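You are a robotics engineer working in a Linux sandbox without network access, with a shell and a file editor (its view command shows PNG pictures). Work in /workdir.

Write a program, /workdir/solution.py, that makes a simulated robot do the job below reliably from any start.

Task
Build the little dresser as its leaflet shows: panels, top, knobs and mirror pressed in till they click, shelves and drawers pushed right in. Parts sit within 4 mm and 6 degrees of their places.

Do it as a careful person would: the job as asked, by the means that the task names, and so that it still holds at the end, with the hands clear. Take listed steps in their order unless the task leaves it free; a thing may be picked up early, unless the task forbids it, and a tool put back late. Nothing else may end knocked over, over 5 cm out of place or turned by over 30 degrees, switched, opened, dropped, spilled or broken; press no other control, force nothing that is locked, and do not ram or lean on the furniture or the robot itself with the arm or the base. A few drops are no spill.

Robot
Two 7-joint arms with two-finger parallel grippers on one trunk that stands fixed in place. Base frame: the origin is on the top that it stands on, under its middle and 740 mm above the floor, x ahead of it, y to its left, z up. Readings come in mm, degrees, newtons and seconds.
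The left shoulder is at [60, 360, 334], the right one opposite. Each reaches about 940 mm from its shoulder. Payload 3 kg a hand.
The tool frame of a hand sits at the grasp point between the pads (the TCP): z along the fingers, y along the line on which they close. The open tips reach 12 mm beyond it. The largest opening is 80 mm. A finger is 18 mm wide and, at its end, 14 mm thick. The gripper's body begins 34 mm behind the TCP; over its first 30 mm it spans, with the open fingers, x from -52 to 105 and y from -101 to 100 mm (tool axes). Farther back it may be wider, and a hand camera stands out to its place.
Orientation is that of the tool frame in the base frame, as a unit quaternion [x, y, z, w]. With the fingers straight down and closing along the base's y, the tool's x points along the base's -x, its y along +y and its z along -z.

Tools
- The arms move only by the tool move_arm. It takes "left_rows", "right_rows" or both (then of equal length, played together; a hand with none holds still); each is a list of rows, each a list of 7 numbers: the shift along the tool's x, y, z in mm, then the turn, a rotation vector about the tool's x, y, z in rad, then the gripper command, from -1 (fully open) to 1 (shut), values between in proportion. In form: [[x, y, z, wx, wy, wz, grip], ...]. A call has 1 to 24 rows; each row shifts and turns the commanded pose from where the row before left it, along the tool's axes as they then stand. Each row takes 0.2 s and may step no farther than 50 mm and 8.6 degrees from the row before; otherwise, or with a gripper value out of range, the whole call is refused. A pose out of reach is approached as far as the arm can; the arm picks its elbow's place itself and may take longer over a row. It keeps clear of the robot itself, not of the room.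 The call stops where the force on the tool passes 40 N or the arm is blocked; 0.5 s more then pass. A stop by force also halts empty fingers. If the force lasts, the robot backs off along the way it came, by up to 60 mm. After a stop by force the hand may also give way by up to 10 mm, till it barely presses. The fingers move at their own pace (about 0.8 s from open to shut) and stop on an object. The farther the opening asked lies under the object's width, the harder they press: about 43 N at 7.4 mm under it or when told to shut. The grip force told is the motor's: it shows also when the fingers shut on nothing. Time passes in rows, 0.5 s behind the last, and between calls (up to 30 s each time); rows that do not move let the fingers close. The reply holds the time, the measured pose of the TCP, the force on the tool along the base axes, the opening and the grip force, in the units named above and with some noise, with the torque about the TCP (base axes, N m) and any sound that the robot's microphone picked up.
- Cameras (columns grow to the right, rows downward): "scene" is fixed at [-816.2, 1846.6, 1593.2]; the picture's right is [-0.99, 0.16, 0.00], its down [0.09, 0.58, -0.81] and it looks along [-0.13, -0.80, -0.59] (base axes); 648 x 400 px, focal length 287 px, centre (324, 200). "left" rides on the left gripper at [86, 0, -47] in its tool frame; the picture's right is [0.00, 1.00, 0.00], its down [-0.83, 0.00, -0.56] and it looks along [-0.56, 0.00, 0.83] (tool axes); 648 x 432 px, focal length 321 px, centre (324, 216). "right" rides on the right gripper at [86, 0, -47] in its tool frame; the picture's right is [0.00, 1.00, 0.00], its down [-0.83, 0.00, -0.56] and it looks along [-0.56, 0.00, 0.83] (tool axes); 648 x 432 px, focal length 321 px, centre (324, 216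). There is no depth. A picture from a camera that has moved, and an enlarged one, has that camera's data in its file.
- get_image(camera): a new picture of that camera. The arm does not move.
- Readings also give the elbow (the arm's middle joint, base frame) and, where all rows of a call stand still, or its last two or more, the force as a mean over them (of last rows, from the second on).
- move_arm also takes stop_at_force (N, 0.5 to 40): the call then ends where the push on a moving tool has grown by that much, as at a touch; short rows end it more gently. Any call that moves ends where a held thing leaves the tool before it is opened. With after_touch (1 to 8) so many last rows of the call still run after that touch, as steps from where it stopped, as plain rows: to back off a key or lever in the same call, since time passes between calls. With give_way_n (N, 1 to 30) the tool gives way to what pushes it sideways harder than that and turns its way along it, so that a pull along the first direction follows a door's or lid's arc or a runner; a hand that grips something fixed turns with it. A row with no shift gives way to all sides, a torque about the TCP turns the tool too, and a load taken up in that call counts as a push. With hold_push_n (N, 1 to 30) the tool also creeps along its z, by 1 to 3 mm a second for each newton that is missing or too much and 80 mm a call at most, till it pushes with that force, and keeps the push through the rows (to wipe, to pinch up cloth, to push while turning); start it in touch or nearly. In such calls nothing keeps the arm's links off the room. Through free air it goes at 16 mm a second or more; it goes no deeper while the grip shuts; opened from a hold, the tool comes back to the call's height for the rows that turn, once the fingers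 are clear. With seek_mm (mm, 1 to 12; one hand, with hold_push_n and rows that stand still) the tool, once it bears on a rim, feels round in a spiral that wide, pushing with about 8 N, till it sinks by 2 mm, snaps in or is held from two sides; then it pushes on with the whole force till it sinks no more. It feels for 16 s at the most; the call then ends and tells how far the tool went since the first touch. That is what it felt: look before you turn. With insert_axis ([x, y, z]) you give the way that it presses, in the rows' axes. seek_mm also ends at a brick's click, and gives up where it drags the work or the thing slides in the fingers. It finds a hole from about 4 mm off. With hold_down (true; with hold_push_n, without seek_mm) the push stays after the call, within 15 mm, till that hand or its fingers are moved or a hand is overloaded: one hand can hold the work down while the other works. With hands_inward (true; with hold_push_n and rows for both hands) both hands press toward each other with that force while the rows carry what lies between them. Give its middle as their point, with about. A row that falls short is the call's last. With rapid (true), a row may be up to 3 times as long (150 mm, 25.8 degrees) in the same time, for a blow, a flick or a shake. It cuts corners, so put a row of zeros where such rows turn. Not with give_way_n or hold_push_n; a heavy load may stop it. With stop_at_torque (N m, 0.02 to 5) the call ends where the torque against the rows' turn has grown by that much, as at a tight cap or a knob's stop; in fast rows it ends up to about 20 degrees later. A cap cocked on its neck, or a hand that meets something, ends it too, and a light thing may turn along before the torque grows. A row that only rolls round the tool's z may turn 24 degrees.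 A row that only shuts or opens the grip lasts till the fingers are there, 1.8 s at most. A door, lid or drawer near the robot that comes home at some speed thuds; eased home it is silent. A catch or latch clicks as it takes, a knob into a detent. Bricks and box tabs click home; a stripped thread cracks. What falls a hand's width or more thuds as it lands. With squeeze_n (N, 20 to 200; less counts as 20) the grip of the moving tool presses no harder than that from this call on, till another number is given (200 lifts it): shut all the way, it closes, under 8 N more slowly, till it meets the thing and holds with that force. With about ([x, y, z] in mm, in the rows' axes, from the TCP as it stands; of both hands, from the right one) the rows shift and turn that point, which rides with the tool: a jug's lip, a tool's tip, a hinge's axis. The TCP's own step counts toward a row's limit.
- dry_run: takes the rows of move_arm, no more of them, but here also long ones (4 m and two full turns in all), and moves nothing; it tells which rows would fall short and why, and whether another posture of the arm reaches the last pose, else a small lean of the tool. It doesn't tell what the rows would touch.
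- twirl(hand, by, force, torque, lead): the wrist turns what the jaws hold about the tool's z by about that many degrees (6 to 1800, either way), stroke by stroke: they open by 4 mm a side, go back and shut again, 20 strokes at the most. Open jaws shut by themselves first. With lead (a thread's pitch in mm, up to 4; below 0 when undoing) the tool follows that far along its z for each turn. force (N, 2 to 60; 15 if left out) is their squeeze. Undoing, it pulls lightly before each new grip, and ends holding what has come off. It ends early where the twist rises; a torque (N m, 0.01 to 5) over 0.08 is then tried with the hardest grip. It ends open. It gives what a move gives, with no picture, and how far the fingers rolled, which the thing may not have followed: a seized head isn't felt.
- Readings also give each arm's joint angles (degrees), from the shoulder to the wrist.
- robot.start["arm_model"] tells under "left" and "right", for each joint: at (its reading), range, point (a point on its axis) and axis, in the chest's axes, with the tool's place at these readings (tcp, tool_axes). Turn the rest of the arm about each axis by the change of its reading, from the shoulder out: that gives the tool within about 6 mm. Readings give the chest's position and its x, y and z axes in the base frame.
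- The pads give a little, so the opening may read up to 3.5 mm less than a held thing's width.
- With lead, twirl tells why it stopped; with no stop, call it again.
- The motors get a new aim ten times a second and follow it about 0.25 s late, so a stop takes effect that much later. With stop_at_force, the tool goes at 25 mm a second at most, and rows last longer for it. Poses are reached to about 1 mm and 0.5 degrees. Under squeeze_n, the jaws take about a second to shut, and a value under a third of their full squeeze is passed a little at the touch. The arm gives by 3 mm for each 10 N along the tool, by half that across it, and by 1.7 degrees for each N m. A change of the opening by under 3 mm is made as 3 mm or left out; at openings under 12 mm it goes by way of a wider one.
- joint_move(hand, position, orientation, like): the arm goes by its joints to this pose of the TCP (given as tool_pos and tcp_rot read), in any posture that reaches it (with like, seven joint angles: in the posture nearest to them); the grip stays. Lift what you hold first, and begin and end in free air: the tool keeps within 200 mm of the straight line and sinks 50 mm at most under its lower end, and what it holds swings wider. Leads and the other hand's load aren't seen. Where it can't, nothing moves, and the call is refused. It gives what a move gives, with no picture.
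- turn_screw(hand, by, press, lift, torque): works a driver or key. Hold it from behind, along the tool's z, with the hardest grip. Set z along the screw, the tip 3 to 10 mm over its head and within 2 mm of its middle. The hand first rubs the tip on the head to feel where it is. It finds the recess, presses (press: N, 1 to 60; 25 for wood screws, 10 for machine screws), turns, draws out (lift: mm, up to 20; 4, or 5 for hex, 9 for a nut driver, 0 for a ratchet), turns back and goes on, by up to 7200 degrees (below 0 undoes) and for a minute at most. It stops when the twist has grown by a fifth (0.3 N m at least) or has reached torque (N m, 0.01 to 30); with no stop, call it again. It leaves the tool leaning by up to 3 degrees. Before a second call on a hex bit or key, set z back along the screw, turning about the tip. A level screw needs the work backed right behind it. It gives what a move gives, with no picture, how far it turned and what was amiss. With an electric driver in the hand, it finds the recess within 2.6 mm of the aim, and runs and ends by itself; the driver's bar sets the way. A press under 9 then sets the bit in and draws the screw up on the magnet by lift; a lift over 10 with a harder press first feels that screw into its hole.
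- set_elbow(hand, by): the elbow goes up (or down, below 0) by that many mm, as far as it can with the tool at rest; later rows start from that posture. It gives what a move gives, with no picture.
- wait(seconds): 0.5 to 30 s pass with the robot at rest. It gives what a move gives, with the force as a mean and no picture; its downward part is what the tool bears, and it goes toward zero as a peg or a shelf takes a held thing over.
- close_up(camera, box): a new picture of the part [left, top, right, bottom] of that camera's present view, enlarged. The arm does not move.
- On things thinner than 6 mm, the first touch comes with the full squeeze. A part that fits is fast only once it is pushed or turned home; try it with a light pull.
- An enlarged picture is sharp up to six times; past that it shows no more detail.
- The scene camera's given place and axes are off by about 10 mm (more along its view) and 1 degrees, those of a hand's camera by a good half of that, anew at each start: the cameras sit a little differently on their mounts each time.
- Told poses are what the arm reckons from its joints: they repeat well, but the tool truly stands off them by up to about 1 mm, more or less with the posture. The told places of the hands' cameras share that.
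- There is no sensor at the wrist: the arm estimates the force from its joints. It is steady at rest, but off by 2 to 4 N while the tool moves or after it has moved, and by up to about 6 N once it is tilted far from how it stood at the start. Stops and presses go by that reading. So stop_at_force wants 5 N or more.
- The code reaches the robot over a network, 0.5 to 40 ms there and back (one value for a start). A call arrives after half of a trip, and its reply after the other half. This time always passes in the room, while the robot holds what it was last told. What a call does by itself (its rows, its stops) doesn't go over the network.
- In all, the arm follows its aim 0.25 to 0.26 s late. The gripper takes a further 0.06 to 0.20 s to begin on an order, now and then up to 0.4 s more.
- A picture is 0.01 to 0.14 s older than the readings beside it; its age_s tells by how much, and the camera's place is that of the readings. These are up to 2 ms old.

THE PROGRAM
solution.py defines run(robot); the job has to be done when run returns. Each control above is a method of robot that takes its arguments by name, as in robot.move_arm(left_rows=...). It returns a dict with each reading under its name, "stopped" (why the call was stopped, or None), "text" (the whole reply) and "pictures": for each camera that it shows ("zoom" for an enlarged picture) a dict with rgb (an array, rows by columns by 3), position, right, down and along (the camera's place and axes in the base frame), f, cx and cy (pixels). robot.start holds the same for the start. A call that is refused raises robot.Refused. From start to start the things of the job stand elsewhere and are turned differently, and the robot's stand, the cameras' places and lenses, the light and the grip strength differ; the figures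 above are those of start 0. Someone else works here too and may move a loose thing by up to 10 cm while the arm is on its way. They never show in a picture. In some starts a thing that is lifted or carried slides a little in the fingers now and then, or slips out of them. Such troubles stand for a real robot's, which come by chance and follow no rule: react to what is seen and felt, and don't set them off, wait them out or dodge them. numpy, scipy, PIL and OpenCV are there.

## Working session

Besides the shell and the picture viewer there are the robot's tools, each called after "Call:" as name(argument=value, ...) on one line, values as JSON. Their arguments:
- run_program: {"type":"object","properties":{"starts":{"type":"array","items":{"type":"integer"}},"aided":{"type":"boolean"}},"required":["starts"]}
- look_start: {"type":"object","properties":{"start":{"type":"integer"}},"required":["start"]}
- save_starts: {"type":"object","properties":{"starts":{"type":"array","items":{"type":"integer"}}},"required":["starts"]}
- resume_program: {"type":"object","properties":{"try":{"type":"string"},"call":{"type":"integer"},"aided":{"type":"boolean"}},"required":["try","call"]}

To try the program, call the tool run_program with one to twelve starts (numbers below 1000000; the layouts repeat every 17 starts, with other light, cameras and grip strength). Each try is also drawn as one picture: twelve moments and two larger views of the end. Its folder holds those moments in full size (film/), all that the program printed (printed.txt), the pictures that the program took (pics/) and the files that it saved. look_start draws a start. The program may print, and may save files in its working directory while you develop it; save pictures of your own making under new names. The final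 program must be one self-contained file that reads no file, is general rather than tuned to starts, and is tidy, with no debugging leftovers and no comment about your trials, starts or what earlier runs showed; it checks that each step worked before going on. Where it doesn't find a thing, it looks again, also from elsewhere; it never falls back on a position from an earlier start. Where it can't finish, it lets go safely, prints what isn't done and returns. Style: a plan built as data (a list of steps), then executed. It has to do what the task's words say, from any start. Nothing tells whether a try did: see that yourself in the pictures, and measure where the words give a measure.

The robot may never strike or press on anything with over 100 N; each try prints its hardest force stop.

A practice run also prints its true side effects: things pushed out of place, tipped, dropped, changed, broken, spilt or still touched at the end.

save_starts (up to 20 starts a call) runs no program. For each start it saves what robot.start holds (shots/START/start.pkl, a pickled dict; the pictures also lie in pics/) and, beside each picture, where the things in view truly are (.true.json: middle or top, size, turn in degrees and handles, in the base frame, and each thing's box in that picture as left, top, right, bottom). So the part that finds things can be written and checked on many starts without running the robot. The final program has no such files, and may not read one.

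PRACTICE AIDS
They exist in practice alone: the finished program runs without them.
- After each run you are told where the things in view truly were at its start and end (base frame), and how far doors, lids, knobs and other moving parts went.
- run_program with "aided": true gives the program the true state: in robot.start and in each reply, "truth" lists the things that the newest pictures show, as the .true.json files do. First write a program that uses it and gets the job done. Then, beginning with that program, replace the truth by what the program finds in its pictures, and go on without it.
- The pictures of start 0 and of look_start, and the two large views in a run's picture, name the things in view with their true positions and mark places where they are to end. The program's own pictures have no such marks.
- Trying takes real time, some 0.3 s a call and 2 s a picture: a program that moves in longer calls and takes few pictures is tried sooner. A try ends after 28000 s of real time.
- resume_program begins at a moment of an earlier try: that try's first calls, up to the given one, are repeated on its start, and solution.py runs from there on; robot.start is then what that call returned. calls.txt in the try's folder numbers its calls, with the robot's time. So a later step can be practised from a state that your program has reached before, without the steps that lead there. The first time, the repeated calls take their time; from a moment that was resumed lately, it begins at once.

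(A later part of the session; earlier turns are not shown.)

```bash
cd /workdir && for d in runs/054*/; do echo $d; grep -h "^again\|^shove\|^slid \|^lies\|^done.*False\|INJ\|at 40" $d/log.txt | cut -c1-110; done
```

```text
runs/054_start13/
INJECT shelf [378.6 164.7 167.5 -0.5 -0.5 38.5]
again shelf [525.3 225.1 0.0] 4 0.79 133.50 [483.3 201.0 17.0 61.5 94.4 89.5]
again shelf [380.6 289.5 0.0] 4 0.80 84.12 [405.0 284.7 92.3 -21.0 -178.7 4.6]
INJECT shelf [403.6 279.2 159.0 -3.2 0.0 -13.7]
again shelf [396.5 282.0 0.0] 4 0.77 77.33 [404.0 280.2 92.2 21.1 178.5 0.2]
slid [-0.5 0.9 6.7 -0.4 0.2 0.0] [1.4 2.7 6.0]
again shelf [518.4 228.5 0.0] 4 0.77 106.07 [471.7 231.2 1.6 69.5 68.0 69.1]
slid [1.6 -0.1 0.7 -0.1 0.1 -0.1] [-0.5 -0.9 9.8]
lies [-0.2 -9.3 0.1 0.0 0.1 0.1]
INJECT mirror [381.5 200.3 96.2 0.3 -0.2 -13.4]
again mirror [260.3 572.4 0.0] 4 0.30 -59.26 [263.0 528.8 30.5 -19.0 -116.7 -119.7]
again mirror [129.7 526.5 0.0] 4 0.24 -66.56 [264.7 500.1 36.2 -74.8 -49.4 -25.4]
again mirror [400.4 165.5 0.0] 4 0.58 48.13 [382.1 200.8 17.8 0.0 -0.0 -13.7]
INJECT mirror [293.0 74.8 248.2 0.1 0.0 -15.0]
again mirror [14.3 -1.6 0.0] 2 0.32 -13.54 [48.5 43.4 227.2 43.7 117.0 -124.3]
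again mirror [34.1 283.4 0.0] 3 0.28 -35.93 [19.3 295.1 40.1 130.9 14.1 -119.9]
again mirror [136.2 -66.4 0.0] 4 0.50 1.04 [287.0 64.0 117.4 -147.9 60.4 62.3]
again mirror [259.8 568.1 0.0] 4 0.29 -61.04 [262.0 541.7 3.7 3.3 -125.6 -126.5]
again mirror [261.9 508.5 0.0] 4 0.30 -53.47 [239.8 512.8 25.4 45.9 96.8 131.1]
again mirror [151.4 506.4 0.0] 4 0.29 -44.31 [284.0 493.0 18.7 35.7 -115.4 -94.5]
again mirror [272.6 -407.7 0.0] 3 0.28 -38.89 [278.8 -403.9 51.7 -62.2 109.4 -101.8]
again mirror [449.6 -407.0 0.0] 4 0.28 -60.89 [423.1 -399.0 48.2 -38.5 101.1 -131.3]
again mirror [146.1 535.9 0.0] 4 0.45 0.02 [217.0 535.6 38.6 130.4 0.7 122.3]
again mirror [339.2 -72.1 0.0] 4 0.50 1.51 [247.7 76.0 47.6 -53.3 83.3 -31.6]
again mirror [72.3 584.2 0.0] 4 0.31 -46.50 [93.5 588.5 39.0 75.9 64.2 -73.5]
again mirror [147.2 663.1 0.0] 4 0.30 -29.62 [151.1 705.1 68.3 -91.7 -116.4 -68.8]
again mirror [237.7 168.3 0.0] 4 0.52 0.94 [311.5 134.7 80.7 129.4 -34.9 -46.8]
again mirror [40.4 -282.2 0.0] 3 0.15 -80.64 [16.5 -267.0 81.8 81.5 -29.4 -16.0]
again mirror [281.2 -451.8 0.0] 3 0.29 -52.09 [313.3 -426.0 48.1 59.0 -27.6 -52.3]
again mirror [9.5 -0.2 0.0] 3 0.23 -31.72 [-1.0 31.1 188.3 74.4 121.0 -82.8]
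again mirror [23.6 283.0 0.0] 3 0.13 -55.54 [3.1 296.8 79.3 72.8 -72.7 -27.6]
again mirror [134.7 -67.5 0.0] 4 0.35 -8.39 [253.5 97.7 118.7 49.6 -161.8 39.9]
again mirror [260.5 570.0 0.0] 4 0.30 -67.16 [259.0 501.5 -3.6 0.3 124.7 127.7]
again mirror [256.7 507.5 0.0] 4 0.31 -51.53 [266.4 495.7 15.9 0.1 129.0 123.9]
again mirror [152.1 505.7 0.0] 4 0.28 -44.95 [228.9 502.0 12.8 20.9 80.8 70.3]
again mirror [272.9 -409.3 0.0] 3 0.31 -33.44 [274.0 -377.2 69.7 2.1 -115.5 137.4]
again mirror [449.3 -407.9 0.0] 4 0.27 -61.15 [439.8 -404.3 59.6 86.7 13.8 -0.7]
again mirror [145.9 536.2 0.0] 4 0.25 -75.50 [149.7 501.8 23.6 -14.5 17.8 149.0]
again mirror [338.6 -71.4 0.0] 4 0.42 -1.47 [289.2 44.5 29.6 -38.2 103.6 124.1]
again mirror [71.4 517.4 0.0] 4 0.28 -45.97 [77.3 590.6 86.2 137.0 116.2 0.6]
again mirror [147.6 663.9 0.0] 4 0.26 -40.19 [179.8 704.8 63.1 -104.7 -89.9 -19.2]
again mirror [238.4 168.4 0.0] 4 0.49 0.44 [263.7 139.1 67.0 100.3 63.9 3.5]
again mirror [40.5 -283.1 0.0] 2 0.38 -13.61 [8.5 -280.0 69.8 -47.7 101.0 -16.4]
again mirror [280.9 -452.1 0.0] 3 0.29 -57.46 [316.4 -452.1 67.3 7.6 -111.3 -88.4]
again mirror [7.5 0.3 0.0] 3 0.31 -23.80 [-24.9 19.8 178.8 8.3 -171.4 49.3]
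again mirror [22.6 282.8 0.0] 3 0.37 -16.25 [45.1 290.6 25.0 -77.7 -23.8 138.1]
again mirror [137.4 -66.6 0.0] 4 0.24 -74.23 [264.3 -63.7 64.0 -20.1 -126.0 34.6]
again mirror [260.2 570.1 0.0] 4 0.27 -70.89 [254.3 570.5 35.3 10.8 114.8 -95.6]
again mirror [258.5 506.7 0.0] 4 0.30 -54.44 [264.3 574.2 34.4 95.0 -3.3 3.4]
again mirror [152.2 504.6 0.0] 4 0.28 -42.60 [240.5 493.0 49.1 56.8 127.1 83.8]
again mirror [294.6 34.6 0.0] 4 0.63 6.68 [316.8 112.0 49.6 118.4 -27.2 28.4]
again mirror [273.3 -409.6 0.0] 3 0.29 -37.14 [306.7 -462.5 78.1 43.1 -104.5 -97.9]
again mirror [146.9 535.4 0.0] 4 0.31 -47.44 [215.5 518.9 27.7 27.6 81.4 40.9]
again mirror [339.2 -71.4 0.0] 4 0.67 2.68 [325.3 91.3 4.4 69.3 -67.1 -66.2]
again mirror [147.1 663.3 0.0] 4 0.25 -40.54 [168.3 729.5 86.0 138.0 115.2 -2.5]
again mirror [70.6 661.7 0.0] 4 0.32 -37.62 [160.2 646.1 85.0 -127.4 125.2 2.2]
again mirror [237.5 167.8 0.0] 4 0.44 -0.40 [271.9 46.9 77.9 -108.9 32.6 42.0]
again mirror [40.3 -283.0 0.0] 2 0.58 12.53 [-8.1 -204.0 160.1 -95.0 -64.6 -19.1]
again mirror [281.7 -451.8 0.0] 3 0.29 -55.37 [280.5 -465.5 58.1 -59.1 17.3 -4.3]
again mirror [10.2 0.6 0.0] 3 0.23 -35.11 [8.5 10.7 162.4 16.2 -18.1 -7.0]
again mirror [25.0 282.8 0.0] 3 0.38 -14.24 [25.0 273.0 35.3 -119.6 5.7 118.4]
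again mirror [136.0 -65.9 0.0] 4 0.38 -3.21 [240.2 75.1 15.4 -11.0 38.8 -41.0]
again mirror [260.3 568.8 0.0] 4 0.28 -69.02 [284.6 543.9 6.5 -90.7 -31.5 34.5]
again mirror [256.3 506.0 0.0] 4 0.31 -52.73 [253.4 579.2 5.2 -0.1 -127.2 127.1]
again mirror [153.5 503.7 0.0] 4 0.31 -38.56 [220.8 510.7 13.9 -80.5 23.9 -122.0]
again mirror [273.4 -408.9 0.0] 3 0.30 -34.83 [327.6 -421.5 68.7 -74.4 -51.6 79.8]
again mirror [448.9 -408.5 0.0] 4 0.30 -54.88 [482.5 -443.8 79.2 36.6 -109.6 -94.6]
again mirror [146.1 534.9 0.0] 4 0.29 -59.93 [222.8 530.4 17.2 -57.9 17.3 -159.0]
again mirror [338.0 -71.5 0.0] 4 0.70 11.52 [313.9 38.4 2.4 15.1 118.3 119.0]
again mirror [72.6 583.2 0.0] 4 0.30 -41.17 [85.1 561.2 82.5 111.4 -126.9 -6.7]
again mirror [148.3 662.3 0.0] 4 0.32 -26.40 [165.2 696.9 28.7 -66.9 -45.9 -66.4]
runs/054_start15/
INJECT shelf [555.5 280.4 82.5 0.0 0.0 15.9]
again shelf [556.7 278.8 0.0] 4 0.86 101.01 [556.8 281.0 9.5 7.7 0.9 -164.0]
INJECT shelf [556.4 281.5 87.0 7.7 1.0 -163.7]
again shelf [558.9 279.3 0.0] 4 0.85 111.20 [554.9 280.4 4.9 -0.2 -0.1 15.9]
INJECT mirror [577.3 202.1 134.4 -0.2 0.1 16.1]
again mirror [614.6 164.5 0.0] 4 0.74 54.77 [635.5 103.4 5.8 -91.6 -18.4 15.3]
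done 17 False clock 735.00 cpu 49.28
runs/054_start3/
INJECT shelf [334.1 61.8 162.8 -0.2 0.1 75.4]
INJECT shelf [334.2 61.9 162.7 -0.2 0.1 75.4]
again shelf [341.5 93.2 0.0] 4 0.92 72.90 [334.5 61.1 11.8 -0.1 -0.3 -104.5]
INJECT mirror [440.0 150.2 174.3 -0.2 -0.1 -4.2]
again mirror [425.4 123.0 0.0] 4 0.72 89.19 [439.0 149.4 18.1 -0.3 -0.4 -4.3]
INJECT mirror [313.7 67.1 247.9 0.1 -0.1 75.7]
again mirror [431.0 126.6 0.0] 4 0.33 -18.79 [431.4 112.2 50.9 -100.3 -14.6 127.0]
again mirror [157.9 -14.8 0.0] 4 0.53 7.23 [288.3 -8.5 105.9 -106.9 16.4 -52.8]
again mirror [256.4 519.6 0.0] 4 0.27 -62.73 [278.9 503.0 52.8 -87.3 -33.6 1.8]
again mirror [242.9 8.1 0.0] 4 0.25 -37.74 [287.5 -11.1 144.7 110.2 74.0 76.9]
again mirror [272.3 -417.9 0.0] 3 0.31 -33.03 [298.6 -475.8 44.7 15.1 -89.3 -109.0]
again mirror [23.5 282.6 0.0] 3 0.10 -69.29 [-13.0 257.5 97.3 -26.1 -111.2 -85.8]
again mirror [272.3 56.6 0.0] 4 0.53 2.25 [303.7 22.1 25.2 65.3 86.2 57.5]
again mirror [369.4 212.0 0.0] 4 0.37 -13.21 [396.9 124.7 76.7 158.1 -10.9 -50.8]
again mirror [264.1 559.7 0.0] 4 0.27 -84.14 [298.7 517.3 -2.8 45.1 -95.2 -95.5]
again mirror [19.2 -0.9 0.0] 3 0.31 -42.93 [2.9 -38.8 82.3 -105.5 -1.6 -1.6]
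again mirror [253.7 177.2 0.0] 4 0.53 0.90 [302.9 56.9 84.4 -123.2 -80.1 -30.8]
again mirror [29.9 -281.6 0.0] 2 0.15 -18.89 [4.3 -232.6 106.6 -18.7 -52.3 63.9]
again mirror [282.8 -451.4 0.0] 3 0.29 -54.62 [334.1 -421.2 90.9 86.3 -59.5 -83.3]
again mirror [277.5 -74.5 0.0] 4 0.50 2.30 [307.6 37.4 135.3 144.1 -32.7 35.0]
again mirror [61.9 283.8 0.0] 3 0.24 -45.92 [60.2 300.2 7.4 -58.4 -48.8 133.5]
again mirror [256.7 519.9 0.0] 4 0.27 -67.76 [269.5 497.8 6.6 13.8 -125.7 -119.3]
again mirror [242.8 7.9 0.0] 4 0.25 -37.73 [297.1 -7.9 146.0 -120.5 78.3 -48.4]
again mirror [272.0 -419.8 0.0] 3 0.31 -31.85 [264.7 -471.1 85.5 -76.0 22.8 -8.9]
again mirror [23.4 281.8 0.0] 3 0.08 -72.26 [-4.0 300.3 84.6 98.7 -53.4 -46.8]
again mirror [273.4 58.5 0.0] 4 0.79 6.49 [309.7 -2.2 5.0 11.6 123.5 120.9]
again mirror [371.0 211.6 0.0] 4 0.52 6.47 [391.2 115.5 63.3 -19.0 -145.1 13.7]
again mirror [264.2 560.4 0.0] 4 0.34 -51.94 [312.1 537.9 10.0 -67.7 -70.9 67.2]
again mirror [18.5 -0.3 0.0] 3 0.16 -41.42 [-1.2 -10.4 157.9 -92.0 106.9 101.3]
again mirror [367.1 -36.6 0.0] 4 0.40 -8.44 [346.5 -36.1 71.1 -96.3 25.5 23.6]
again mirror [31.5 -282.1 0.0] 3 0.10 -64.91 [4.5 -284.1 120.9 33.2 -98.7 -103.7]
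again mirror [281.9 -452.5 0.0] 3 0.28 -56.34 [294.5 -465.3 94.7 -96.2 32.3 25.2]
again mirror [276.1 -74.3 0.0] 4 0.44 -0.82 [299.5 35.9 136.2 27.1 138.4 -41.4]
again mirror [63.1 283.6 0.0] 3 0.25 -36.00 [32.3 290.4 45.2 12.4 -122.7 -28.4]
again mirror [256.9 520.8 0.0] 4 0.31 -57.15 [259.6 497.6 -0.1 -89.1 0.7 -0.7]
again mirror [242.9 8.1 0.0] 4 0.25 -37.21 [288.9 -14.9 147.2 116.1 77.4 71.4]
again mirror [272.4 -419.7 0.0] 3 0.33 -29.02 [312.2 -451.0 62.8 31.5 -87.0 -109.6]
again mirror [24.2 281.7 0.0] 3 0.31 -26.08 [16.8 284.1 85.0 -110.9 2.1 127.5]
again mirror [2.8 -6.9 0.0] 3 0.32 -32.95 [-36.9 29.1 64.3 73.8 63.1 29.3]
again mirror [370.2 209.1 0.0] 4 0.56 11.38 [394.2 114.8 66.4 154.7 -27.6 -47.2]
again mirror [265.2 560.0 0.0] 4 0.34 -57.03 [311.8 535.1 6.2 67.9 -67.6 -70.2]
again mirror [369.1 -38.6 0.0] 4 0.35 -16.87 [359.8 41.5 70.6 5.7 -93.2 115.5]
again mirror [40.4 -282.3 0.0] 2 0.60 12.13 [-0.8 -227.8 169.1 -69.6 109.5 90.1]
again mirror [282.4 -452.3 0.0] 3 0.30 -52.45 [295.3 -387.8 83.7 91.3 6.6 -25.4]
again mirror [268.4 51.4 0.0] 4 0.61 5.35 [355.9 -18.9 84.4 -97.6 29.8 49.9]
again mirror [276.9 -75.1 0.0] 4 0.45 0.14 [296.2 43.6 129.4 22.8 135.0 -44.9]
again mirror [61.5 283.0 0.0] 3 0.26 -40.30 [69.0 303.7 45.4 -22.8 -120.6 34.3]
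again mirror [256.3 519.0 0.0] 4 0.32 -50.72 [311.5 547.2 0.6 -66.7 -68.5 69.1]
again mirror [243.6 9.2 0.0] 4 0.26 -32.66 [290.1 -5.8 138.5 102.3 68.1 80.1]
again mirror [272.3 -420.8 0.0] 3 0.31 -32.73 [283.1 -375.5 72.6 74.4 13.5 -4.2]
again mirror [22.3 282.7 0.0] 3 0.28 -38.31 [-38.5 298.0 53.0 -123.6 42.0 -99.8]
again mirror [271.5 56.7 0.0] 4 0.60 8.14 [282.9 38.8 23.9 61.4 64.4 50.1]
again mirror [370.1 210.8 0.0] 4 0.35 -5.61 [389.6 108.1 75.4 -168.8 -13.2 52.9]
again mirror [264.2 560.2 0.0] 4 0.34 -55.05 [311.4 532.5 1.1 -66.9 -68.0 69.9]
again mirror [19.4 -0.2 0.0] 3 0.17 -38.28 [6.3 32.0 212.4 74.2 122.7 -61.6]
again mirror [369.3 -37.9 0.0] 4 0.44 -1.62 [389.6 -4.3 91.1 -48.8 -55.4 52.4]
again mirror [29.9 -281.5 0.0] 2 0.16 -14.09 [53.6 -166.8 216.3 -3.4 -91.4 111.5]
again mirror [282.4 -452.1 0.0] 3 0.32 -46.78 [250.5 -422.3 73.1 -106.0 42.9 -68.2]
again mirror [276.7 -75.0 0.0] 4 0.47 0.68 [310.3 37.0 133.1 146.1 -32.6 33.1]
again mirror [63.7 284.6 0.0] 3 0.22 -43.94 [-6.6 250.9 120.9 79.1 -44.5 67.6]
again mirror [256.4 519.3 0.0] 4 0.30 -53.36 [262.5 498.5 31.9 -23.4 -99.7 -136.6]
again mirror [242.6 6.9 0.0] 4 0.21 -33.67 [362.8 -6.0 141.8 -73.9 -104.0 32.0]
again mirror [273.1 -419.3 0.0] 3 0.28 -38.90 [312.1 -456.2 61.9 -73.2 -12.0 73.1]
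again mirror [24.6 281.8 0.0] 3 0.11 -68.03 [11.9 293.9 81.7 43.4 -72.0 -20.7]
again mirror [3.3 -7.4 0.0] 3 0.28 -36.17 [35.2 -17.3 61.2 -68.0 -59.2 14.5]
again mirror [370.7 211.3 0.0] 4 0.47 2.90 [393.2 113.4 18.6 93.8 -20.5 -150.3]
runs/054_start5/
INJECT shelf [415.4 276.8 167.2 2.2 6.9 -30.0]
again shelf [414.4 276.8 0.0] 4 0.85 139.25 [415.9 276.8 -0.4 -0.0 -0.1 149.5]
INJECT shelf [381.9 219.1 165.6 0.3 -0.1 121.0]
again shelf [386.4 319.1 0.0] 4 0.90 145.67 [347.9 338.9 9.1 80.2 38.4 55.6]
done 8 False clock 598.20 cpu 34.35
runs/054_start7/
again top [303.5 278.5 0.0] 4 0.78 387.11 [299.1 281.0 0.1 -0.1 0.1 -71.0]
INJECT shelf [441.3 235.8 160.3 -0.3 0.0 -2.7]
again shelf [419.0 265.5 0.0] 4 0.85 130.09 [445.3 325.9 21.4 -2.3 -126.1 125.5]
INJECT shelf [439.8 196.5 160.2 -0.0 -0.1 -2.5]
again shelf [454.0 195.6 0.0] 4 0.81 88.95 [439.4 198.7 5.3 1.5 0.2 -2.5]
done 8 False clock 637.00 cpu 4.17
runs/054_start9/
INJECT shelf [433.7 82.1 163.5 -0.1 0.2 -89.7]
INJECT shelf [433.7 82.2 163.3 -0.1 0.2 -90.0]
again shelf [407.5 73.6 0.0] 4 0.52 22.18 [414.2 116.5 55.6 101.9 -4.8 6.7]
done 7 False clock 435.90 cpu 13.96
```

```bash
cd /workdir && cat cfg.json && ls && wc -l src/*.py && cat final.sh mk.sh
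```

```text
{"steps":[0,1,2,3,4,5,6,7,8,16,17],"seed":1,"drop":{"shelf":2,"mirror":2}}
M6.pkl
a.txt
am6.py
b.txt
c1.py
c2.py
cal.pkl
cal0.pkl
cal8.pkl
cfg.json
dbg.py
e1.py
e_data.py
exp_tip.txt
final.sh
final_044.py
k0.py
lg.sh
lib0.py
lib1.py
lib2.py
mk.sh
mkrooms.py
mont.py
o1.txt
o2.txt
off.py
ov.py
p.py
p1.py
p2.py
p3.py
p4.py
p5.py
p6.py
p7.py
p8.py
p9.py
pics
rooms
rs.sh
runs
s1.py
shots
sites0.pkl
sites8.pkl
sm.sh
solution.py
src
src_038
src_043
src_045
st.sh
start0
t1.py
t10.py
t11.py
t2.py
t3.py
t4.py
t5.py
t6.py
t7.py
t8.py
t9.py
tab.py
tt.py
tw.py
v2.sh
vd.py
virt.py
vv.py
vw.py
x0.py
   148 src/edge.py
   319 src/hand.py
    88 src/head.py
   909 src/job.py
   199 src/kin.py
   146 src/kit.py
    10 src/main.py
   165 src/see.py
   284 src/stock.py
  2268 total
# builds the final program from src/, without the log lines
cat src/head.py src/kit.py src/kin.py src/edge.py src/see.py src/hand.py src/stock.py src/job.py src/main.py | grep -v '^ *log(' > solution.py
python3 -c "import ast;ast.parse(open('solution.py').read())"; grep -n 'log(' solution.py | grep -v np.log; wc -l solution.py
cat src/head.py src/kit.py src/kin.py src/edge.py src/see.py src/hand.py src/stock.py $(ls src/job.py 2>/dev/null) x0.py e1.py > solution.py; python3 -c "import ast;ast.parse(open(\"solution.py\").read())"
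```

```bash
cd /workdir && cat src/head.py src/kit.py src/kin.py
```

```text
import itertools
from collections import namedtuple
from contextlib import contextmanager, suppress

import cv2
import numpy as np
from scipy import ndimage
from scipy.optimize import least_squares
from scipy.sparse.csgraph import dijkstra
from scipy.spatial.transform import Rotation as Rot


# ---------------------------------------------------------------- geometry

def unit(v):
    v = np.asarray(v, float)
    return v / np.linalg.norm(v, axis=-1, keepdims=True)


def pose(p=(0, 0, 0), R=np.eye(3)):
    T = np.eye(4)
    T[:3, :3], T[:3, 3] = R, p
    return T


def shift(x=0.0, y=0.0, z=0.0):
    return pose((x, y, z))


def turn(axis, degrees):
    return pose(R=Rot.from_euler(axis, degrees, degrees=True).as_matrix())


def twist(v):
    """The pose of a shift (mm) and a rotation vector (degrees)."""
    return pose(v[:3], Rot.from_rotvec(v[3:6], degrees=True).as_matrix())


def untwist(T):
    return np.r_[T[:3, 3], Rot.from_matrix(T[:3, :3]).as_rotvec(degrees=True)]


def apply(T, points):
    return np.asarray(points, float) @ T[:3, :3].T + T[:3, 3]


inv = np.linalg.inv
HERE, DOWN = np.eye(4), turn("y", 180)


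def level(T):
    """The place on the table under a frame, headed like its x axis."""
    return shift(*T[:2, 3]) @ turn("z", np.degrees(np.arctan2(T[1, 0], T[0, 0])))


def apart(A, B):
    return np.linalg.norm((A - B)[:3, 3])


def between(A, B, step=30.0, angle=8.0):
    """The poses after A up to B, in even steps of at most step mm and angle degrees."""
    spin = Rot.from_matrix(A[:3, :3].T @ B[:3, :3]).as_rotvec()
    d = B[:3, 3] - A[:3, 3]
    n = int(max(1, np.ceil(np.linalg.norm(d) / step), np.ceil(np.degrees(np.linalg.norm(spin)) / angle)))
    return [pose(A[:3, 3] + d * k / n, A[:3, :3] @ Rot.from_rotvec(spin * k / n).as_matrix()) for k in range(1, n + 1)]


def trace(poses, step=30.0, angle=8.0):
    """A polyline of poses, filled in."""
    return [poses[0]] + [T for A, B in zip(poses, poses[1:]) for T in between(A, B, step, angle)]


def carried(Ts, points):
    """The points as they lie in each of the frames Ts."""
    Ts = np.asarray(Ts)
    return points @ Ts[:, :3, :3].transpose(0, 2, 1) + Ts[:, None, :3, 3]


class Trouble(Exception):
    """Something did not go as planned."""


class Cramped(Trouble):
    """There is no room for what has to be done."""


class Unreachable(Trouble):
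    """An arm does not get to a pose."""


# ---------------------------------------------------------------- the parts
# Each part goes into its seat along its own -z. The dresser's frame is the plinth's: y to the back, z up.

class Shape:
    """A part as boxes (for hiding and for clearance) and as points on its visible edges.

    A round part is turned about its z; its edges are those seen from the side of its x."""

    def __init__(self, round=False):
        self.round = round
        self.boxes, self.points, self.tangents = np.empty((0, 2, 3)), np.empty((0, 3)), np.empty((0, 3))

    @property
    def middle(self):
        return (self.boxes[:, 0].min(0) + self.boxes[:, 1].max(0)) / 2

    @property
    def half(self):
        return self.boxes[:, 1].max(0) - self.middle

    def solid(self, x, y, z):
        self.boxes = np.vstack([self.boxes, [np.sort([x, y, z]).T]])
        return self

    def line(self, a, b, trim=0.5):
        a, b = np.array(a, float), np.array(b, float)
        length = np.linalg.norm(b - a)
        n = int(np.clip(1.6 * np.sqrt(length), 2, 30))
        along = np.linspace(trim, length - trim, n + 2)[1:-1, None]
        self.points = np.vstack([self.points, a + along * unit(b - a)])
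        self.tangents = np.vstack([self.tangents, np.tile(unit(b - a), (n, 1))])
        return self

    def lines(self, x, y, z, trim=0.5):
        """Parallel edges: one of x, y, z is a tuple (their span), the others are numbers or lists of numbers."""
        choices = [[v] if isinstance(v, tuple) else [(c, c) for c in np.atleast_1d(v)] for v in (x, y, z)]
        for spans in itertools.product(*choices):
            self.line(*np.transpose(spans), trim)
        return self

    def frame(self, x, y, z, trim=0.5):
        """The sides of rectangles: two of x, y, z are tuples."""
        for k in [k for k, v in enumerate((x, y, z)) if isinstance(v, tuple)]:
            self.lines(*[list(v) if i == k else v for i, v in enumerate((x, y, z))], trim)
        return self

    def ring(self, centre, u, v, n=24):
        a = np.linspace(0, 2 * np.pi, n, endpoint=False)[:, None]
        self.points = np.vstack([self.points, centre + np.cos(a) * u + np.sin(a) * v])
        self.tangents = np.vstack([self.tangents, unit(np.cos(a) * v - np.sin(a) * u)])
        return self

    def add(self, other, T):
        """Joins another shape, placed at T with its axes parallel to these."""
        self.boxes = np.vstack([self.boxes, np.sort(apply(T, other.boxes), 1)])
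        if other.round == self.round:
            self.points = np.vstack([self.points, apply(T, other.points)])
            self.tangents = np.vstack([self.tangents, other.tangents @ T[:3, :3].T])
        return self

    def skin(self, spacing):
        """Points on the faces of the boxes."""
        out = []
        for lo, hi in self.boxes:
            grid = np.array(list(itertools.product(*[np.linspace(a, b, 1 + int(np.ceil((b - a) / spacing))) for a, b in zip(lo, hi)])))
            out.append(grid[(np.isclose(grid, lo) | np.isclose(grid, hi)).any(1)])
        return np.vstack(out)


def span(half):
    return -half, half


def panel(half, foot, head):
    s = Shape().solid(span(half), span(2.5), (0, 122)).solid(span(foot), span(2.5), (-9, 0)).solid(span(head), span(2.5), (122, 128))
    s.lines([-half, half], [-2.5, 2.5], (0, 122)).lines([-half, half], span(2.5), [0, 122])
    s.lines((-half, -head), [-2.5, 2.5], 122).lines((head, half), [-2.5, 2.5], 122).lines([-head, head], span(2.5), 122)
    return s.lines([-head, head], [-2.5, 2.5], (122, 127.5)).frame(span(head - 1.2), span(1.3), 130, 0.2)


def side_panel():
    s = panel(44, 35, 16)
    for low, high, edge in ((4, 7, 7), (35.5, 38.5, 35.5), (43.3, 46.3, 46.3), (77.5, 80.5, 77.5), (85.3, 88.3, 88.3)):
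        s.solid(span(44), span(6.5), (low, high)).lines(span(44), [-6.5, 6.5], edge)
        s.lines([-44, 44], (2.5, 6.5), edge).lines([-44, 44], (-6.5, -2.5), edge)
    return s


def drawer():
    s = Shape().solid(span(61), (0, 37), (-5, 0)).solid(span(51.5), (0, 3), (-88.9, -5)).solid(span(51.5), (0, 33), (-88.9, -85.5))
    s.solid((48.5, 51.5), (0, 33), (-88.9, -5)).solid((-51.5, -48.5), (0, 33), (-88.9, -5))
    s.frame(span(61), (0, 37), [-5, 0], 2).lines([-61, 61], 37, (-5, 0)).lines([-51.5, 51.5], 0, (-85.5, -5))
    s.lines([-51.5, -48.5, 48.5, 51.5], 33, (-85.5, -5)).lines(span(48.5), 33, [-85.5, -88.9]).frame(span(48.5), 3, (-85.5, -5))
    return s.ring((0, 18.5, 0), (3.3, 0, 0), (0, 3.3, 0), 16)


def top():
    s = Shape().solid(span(68), span(54), (0, 12)).solid(span(23), (14, 34), (12, 28))
    for sign in (-1, 1):
        s.solid((65 * sign, 68 * sign), span(54), (12, 22)).solid(span(68), (51 * sign, 54 * sign), (12, 22))
    s.frame(span(68), span(54), [0, 22], 6).frame(span(65), span(51), [12, 22], 4).lines([-23, 23], [14, 34], (12, 28))
    return s.frame(span(23), (14, 34), [12, 28]).frame(span(15.3), (21.2, 26.8), 28)


def mirror():
    s = Shape().solid(span(15), span(2.5), (-12, 0)).solid(span(20), span(3), (0, 10)).lines(span(20), [-3, 3], 0).lines([-20, 20], span(3), 0)
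    for a in np.radians([12, 28, 45, 62, 78]):
        s.solid(span(39.5 * np.cos(a)), span(3), (47.5 - 39.5 * np.sin(a), 47.5 + 39.5 * np.sin(a)))
    for sign, (y, radius) in itertools.product((-1, 1), ((3, 36), (2, 39.6))):
        s.ring((0, sign * y, 47.5), (radius, 0, 0), (0, 0, radius), 40)
    return s


def knob():
    s = Shape(round=True).solid(span(2.6), span(2.6), (-7.7, 0)).solid(span(5.3), span(5.3), (0, 13.5))
    s.solid(span(7.2), span(3), (0.3, 12)).solid(span(3), span(7.2), (0.3, 12))
    for radius, z, n in ((7.5, 0, 24), (6.45, 13.5, 24), (1.9, -8, 12)):
        s.ring((0, 0, z), (radius, 0, 0), (0, radius, 0), n)
    for _ in range(3):
        s.lines(0, [-7.9, 7.9], (1, 11.5), 0).lines(0, [-2.9, 2.9], (-5, 0), 0)
    return s


def leaflet():
    """A board that leans back along y, on a stand."""
    s = Shape()
    for k in range(28):
        s.solid(span(210), (5.57 * k - 100, 97 - 1.4 * k), (9.5 * k, 9.5 * k + 9.5))
    return s


PLINTH = Shape().solid(span(68), span(54), (0, 18)).frame(span(68), span(54), [0, 18], 6).frame(span(45.3), (41.2, 46.8), 18)
PLINTH.frame((56.2, 61.8), (-38.3, 32.3), 18).frame((-61.8, -56.2), (-38.3, 32.3), 18)
BACK, SIDE, TOP, DRAWER, MIRROR, LEAFLET = panel(61.5, 45, 20), side_panel(), top(), drawer(), mirror(), leaflet()
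SHELF = Shape().solid(span(56), span(2), (0, 88)).frame(span(56), [-2, 2], (0, 88), 3)
SHELF.lines([-56, 56], span(2), [3, 85]).lines([-53, 53], span(2), 88)
KNOB = knob()
LEAFLET_FACE = Shape().solid(span(1), span(1), span(1)).lines(span(210), -97, 5.5).lines(span(210), 55.4, 265.5)
LEAFLET_FACE.line((-210, -97, 5.5), (-210, 55.4, 265.5)).line((210, -97, 5.5), (210, 55.4, 265.5))
FINGER = Shape().solid(span(9.6), (-0.3, 15), (-12, 12.5)).solid(span(11.5), (-0.3, 27), (-40, -9))
COLUMN = Shape().solid(span(50), span(62), (0, 400)).solid((-140, 62), span(50), (0, 400))
GRIPPER = Shape().solid((-53, 30), span(101), (-100, -34)).solid((30, 110), span(15), (-80, -42)).solid(span(50), span(50), (-300, -100))
PANEL_BLOCK = Shape().solid(span(66), span(118), (0, 19)).frame(span(66), span(118), [0, 19], 6)
KNOB_BLOCK = Shape().solid(span(20), span(72), (0, 17)).frame(span(20), span(72), [0, 17], 5)


# ---------------------------------------------------------------- arms, and the room round them

class Arm:
    """Kinematics of one arm, from the screw axes that the robot tells."""

    def __init__(self, model, chest_pos, chest_axes):
        A, o = np.array(chest_axes, float).T, np.array(chest_pos, float)
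        self.at = np.radians(model["at"])
        self.lo, self.hi = np.radians(model["range"]).T
        self.hi[3] = np.radians(164)
        self.points = np.array(model["point"]) @ A.T + o
        self.axes = unit(np.array(model["axis"]) @ A.T)
        self.home = pose(A @ model["tcp"] + o, Rot.from_matrix(A @ np.array(model["tool_axes"]).T).as_matrix())
        self.K = np.array([np.cross(np.eye(3), a) for a in self.axes])
        self.KK = self.K @ self.K
        self.forearm = np.sign(self.axes[4] @ (self.points[4] - self.points[3]))
        x, y, z = self.points[0]
        self.column = np.array([[x - 30, y, 30, 105]] + [[x, y, h, 70] for h in np.linspace(120, z - 50, 4)])

    def chain(self, q):
        """For postures q (n, 7): the tool poses, and the points and axes of the joints."""
        n = len(q)
        R, t = np.tile(np.eye(3), (n, 1, 1)), np.zeros((n, 3))
        points, axes = np.empty((n, 7, 3)), np.empty((n, 7, 3))
        s, c = np.sin(q - self.at), 1 - np.cos(q - self.at)
        for j in range(7):
            points[:, j], axes[:, j] = R @ self.points[j] + t, R @ self.axes[j]
            R = R @ (np.eye(3) + s[:, j, None, None] * self.K[j] + c[:, j, None, None] * self.KK[j])
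            t = points[:, j] - R @ self.points[j]
        T = np.tile(np.eye(4), (n, 1, 1))
        T[:, :3, :3], T[:, :3, 3] = R @ self.home[:3, :3], R @ self.home[:3, 3] + t
        return T, points, axes

    def solve(self, goal, q, steps=30, centre=0.0):
        """Damped least squares from the postures q to the poses goal; centre pulls off the joint limits."""
        q = np.array(q, float)
        mid, half = (self.hi + self.lo) / 2, (self.hi - self.lo) / 2
        for i in range(steps + 1):
            T, points, axes = self.chain(q)
            turn = Rot.from_matrix(goal[..., :3, :3] @ T[:, :3, :3].transpose(0, 2, 1)).as_rotvec()
            err = np.hstack([(goal[..., :3, 3] - T[:, :3, 3]) / 300, turn])
            size = np.linalg.norm(err, axis=1, keepdims=True)
            if i == steps or (not centre and size.max() < 1e-3):
                return q, size[:, 0] < 4e-3
            J = np.concatenate([np.cross(axes, T[:, None, :3, 3] - points) / 300, axes], 2)
            inverse = np.linalg.solve(J.transpose(0, 2, 1) @ J + (1e-3 + 0.02 * size[..., None]) * np.eye(6), J.transpose(0, 2, 1))
            dq = (err[:, None] @ inverse)[:, 0]
            if centre and i < steps - 5:
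                pull = -centre * ((q - mid) / half) ** 7
                dq += pull - (pull[:, None] @ J @ inverse)[:, 0]
            dq /= np.maximum(1, np.abs(dq).max(1, keepdims=True) / 0.5)
            q = np.clip(q + dq, self.lo, self.hi)

    def slack(self, q):
        """Degrees left to the nearest joint limit."""
        return np.degrees(np.minimum(q - self.lo, self.hi - q).min(-1))

    def links(self, q):
        """The tool poses, and balls (x, y, z, radius) round the upper arm, the forearm and the wrist."""
        T, p, a = self.chain(q)
        shoulder, elbow, wrist, fore = p[:, 0], p[:, 3], p[:, 4], self.forearm * a[:, 4]
        tool = lambda back: T[:, :3, 3] - back * T[:, :3, 2]
        upper = [(shoulder + k * a[:, 1], 68) for k in (-60, 60)] + [(shoulder + k * (p[:, 2] - shoulder), 65) for k in (0.35, 0.6, 0.85)]
        lower = [(elbow + k * a[:, 3], 66) for k in (-55, 55)] + [(wrist - 280 * fore, 64), (wrist - 200 * fore, 64)]
        lower += [(wrist - k * fore + side * a[:, 5], 40) for k in (140, 75) for side in (-72, 72)]
        end = [(wrist + k * a[:, 5], 54) for k in (-72, 0, 72)] + [((wrist + tool(207)) / 2, 52), (tool(190), 50), (tool(240), 50)]
        return T, *(np.stack([np.c_[c, np.full(len(c), r)] for c, r in balls], 1) for balls in (upper, lower, end))


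def finger_balls(opening):
    """Balls (x, y, z, radius) round the two fingers, in the tool's frame."""
    one = [(x, y, z, 3.5) for x in (-6.5, -2, 2, 6.5) for y in (3, 7, 11.5) for z in (9.5, 5, 0, -5) if abs(x) > 3 or y > 10 or z > 9]
    one += [(x, y, z, 6) for x in (-5, 5) for y, z in ((12, -10), (15, -16), (19, -23), (21, -30), (7, -29))]
    return np.array([(x, sign * (y + opening / 2), z, r) for x, y, z, r in one for sign in (-1, 1)])


HAND_BALLS = np.array(
    [(x, y, -43, 12) for x in (-11, 11) for y in np.linspace(-92, 92, 15)]
    + [(0, y, z, r) for y in np.linspace(-76, 76, 9) for z, r in ((-64, 31), (-86, 37))]
    + [(-42, y, z, 14) for y in (-14, 0, 14) for z in (-49, -66)]
    + [(x, y, z, 13) for x, z in ((93, -53), (100, -63), (84, -58), (90, -70)) for y in (-5, 5)]
    + [(x, 0, -60 - 0.42 * (90 - x), 11) for x in (45, 58, 71)]
    + [(0, 0, -125, 58), (0, 0, -155, 55)] + [(x, sign * y, z, 35) for x, y, z in ((42, 42, -118), (-6, 40, -115), (0, 70, -110)) for sign in (-1, 1)])


ROUGH_BALLS = np.array([(0, y, -8, 22) for y in (-40, -14, 14, 40)] + [(0, y, -64, 38) for y in (-74, -25, 25, 74)]
                       + [(-38, 0, -58, 27), (90, 0, -61, 24), (55, 0, -75, 22), (0, 0, -135, 52), (20, 50, -118, 48), (20, -50, -118, 48)])
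MAST = np.array([(-90, 0, z, 45) for z in range(40, 850, 60)] + [(-90, 0, 880, 90)])


def placed(Ts, balls):
    return np.concatenate([carried(Ts, balls[:, :3]), np.tile(balls[:, 3:], (len(Ts), 1, 1))], 2)


def ball_gap(a, b):
    """For each set of balls in a, the least distance to the balls b."""
    d = np.linalg.norm(a[..., :, None, :3] - b[..., None, :, :3], axis=-1) - a[..., :, None, 3] - b[..., None, :, 3]
    return d.min((-1, -2), initial=np.inf)


class Thing:
    """Something on the table. With a parent (another thing, or a hand) it rides along with that."""

    def __init__(self, name, shape, T=None, parent=None):
        self.name, self.shape, self.local, self.parent = name, shape, T, parent
        self.fitted = self.astray = False

    @property
    def T(self):
        return self.local if self.parent is None else self.parent.T @ self.local

    @property
    def root(self):
        return self.parent.root if isinstance(self.parent, Thing) else self

    def rides_on(self, other):
        return other is self or other is self.parent or isinstance(self.parent, Thing) and self.parent.rides_on(other)

    def put(self, T, parent=None):
        self.local, self.parent = T if parent is None else inv(parent.T) @ T, parent


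class Room:
    """What the arms have to keep clear of: the table, known things, and a distance field of unknown clutter."""

    CORNER, CELL, CELLS = np.array([0.0, -750, 0]), 5.0, (156, 400, 40)

    def __init__(self):
        self.things = [Thing("wall", Shape().solid((770, 900), span(2000), (0, 2000)), np.eye(4)),
                       Thing("side wall", Shape().solid(span(2000), (-200, 0), (0, 2000)), shift(y=-610))]
        self.clutter, self.remote, self.need = np.full(self.CELLS, 200.0), np.zeros(self.CELLS[:2]), 0

    def chart_clutter(self, views, kit):
        """Notes how far from the kit's places all lies that is neither bare table nor a known thing. Specks among the kit are sheen."""
        chart = Chart(views, self.CORNER[:2], (self.CORNER + self.CELL * np.array(self.CELLS))[:2], self.CELL, self.bodies()[2:])
        covered = ndimage.binary_opening(np.maximum(chart.footprints("wood", (0,)), chart.footprints("wood", (10,))) < 0.1, np.ones((2, 2)))
        remote = np.min([np.hypot(chart.x - x, chart.y - y) for x, y in kit], 0)
        bulky = ndimage.binary_dilation(ndimage.binary_opening(covered, np.ones((9, 9))), iterations=7)
        self.remote = remote * (covered & (bulky | (remote > 135)))
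        self.assume(0)

    def assume(self, need):
        """Takes the clutter to be the taller the farther it is from the kit. need: how often there has been no room; then it is taken lower."""
        self.need = need
        height = np.clip(0.42 * self.remote - 40 * (need > 0), 33 if need else 70, 180) * (self.remote > 0)
        self.clutter = ndimage.distance_transform_edt(height[..., None] <= self.CELL * np.arange(self.CELLS[2]), self.CELL) - self.CELL

    def is_clutter(self, points):
        """Which points lie on clutter, by the wall, or off the part of the table that is charted."""
        off = ((points < self.CORNER) | (points > self.CORNER + self.CELL * np.array(self.CELLS) - (55, 0, 0))).any(1)
        return off | (self.gap(np.c_[points, np.zeros(len(points))][:, None], [], lift=50) < 3)

    def bodies(self, skip=()):
        """(shape, pose) of all things that do not ride on one of skip."""
        return [(t.shape, t.T) for t in self.things if not any(t.rides_on(s) for s in skip)]

    def riders(self, base):
        """(shape, pose in the frame of base) of all that rides on base, a thing or a hand."""
        back = inv(base.T)
        return [(t.shape, back @ t.T) for t in self.things if t.rides_on(base)]

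    def corners(self, base):
        """The corners of the box round a thing and what is fitted to it."""
        boxes = self.whole(base).boxes
        return apply(base.T, list(itertools.product(*zip(boxes[:, 0].min(0), boxes[:, 1].max(0)))))

    def whole(self, base):
        """One shape of a thing and all that is fitted to it."""
        shape = Shape(base.shape.round)
        for part, T in self.riders(base):
            shape.add(part, T)
        return shape

    def ground(self, skip):
        """A function that tells, for points on the table, how far they lie from what stands on it."""
        x, y = np.meshgrid(*[self.CORNER[k] + self.CELL * np.arange(self.CELLS[k]) for k in (0, 1)], indexing="ij")
        spare = self.gap(np.stack([x, y, 0 * x + 8, 0 * x], -1).reshape(-1, 1, 4), self.bodies(skip), lift=50).reshape(x.shape)
        return lambda points: ndimage.map_coordinates(spare, np.moveaxis((points - self.CORNER)[..., :2] / self.CELL, -1, 0), order=1, cval=-1)

    def gap(self, balls, bodies, floor=True, lift=0.0):
        """For each set of balls (n, m, 4), the least distance to the bodies, the clutter and the table (taken lift lower)."""
        centres, radii = balls[..., :3], balls[..., 3]
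        least = np.full(radii.shape, 45.0)
        if floor:
            cell = np.rint((centres - self.CORNER) / self.CELL).astype(int)
            kept = np.clip(cell, 0, np.array(self.CELLS) - 1)
            beyond = self.CELL * np.linalg.norm(cell - kept, axis=-1)
            least = np.minimum(least, np.minimum(centres[..., 2] + lift, np.hypot(self.clutter[tuple(np.moveaxis(kept, -1, 0))], beyond)) - radii)
        for shape, T in bodies:
            local = (centres - T[:3, 3]) @ T[:3, :3]
            outside = np.maximum(shape.boxes[:, 0].min(0) - local, local - shape.boxes[:, 1].max(0)).max(-1) - radii
            near = outside < least
            if near.any():
                d = np.maximum(shape.boxes[:, 0] - local[near][:, None], local[near][:, None] - shape.boxes[:, 1])
                d = np.linalg.norm(np.maximum(d, 0), axis=2) + np.minimum(d.max(2), 0)
                least[near] = np.minimum(least[near], d.min(1) - radii[near])
        return least.min(-1, initial=45.0)
```

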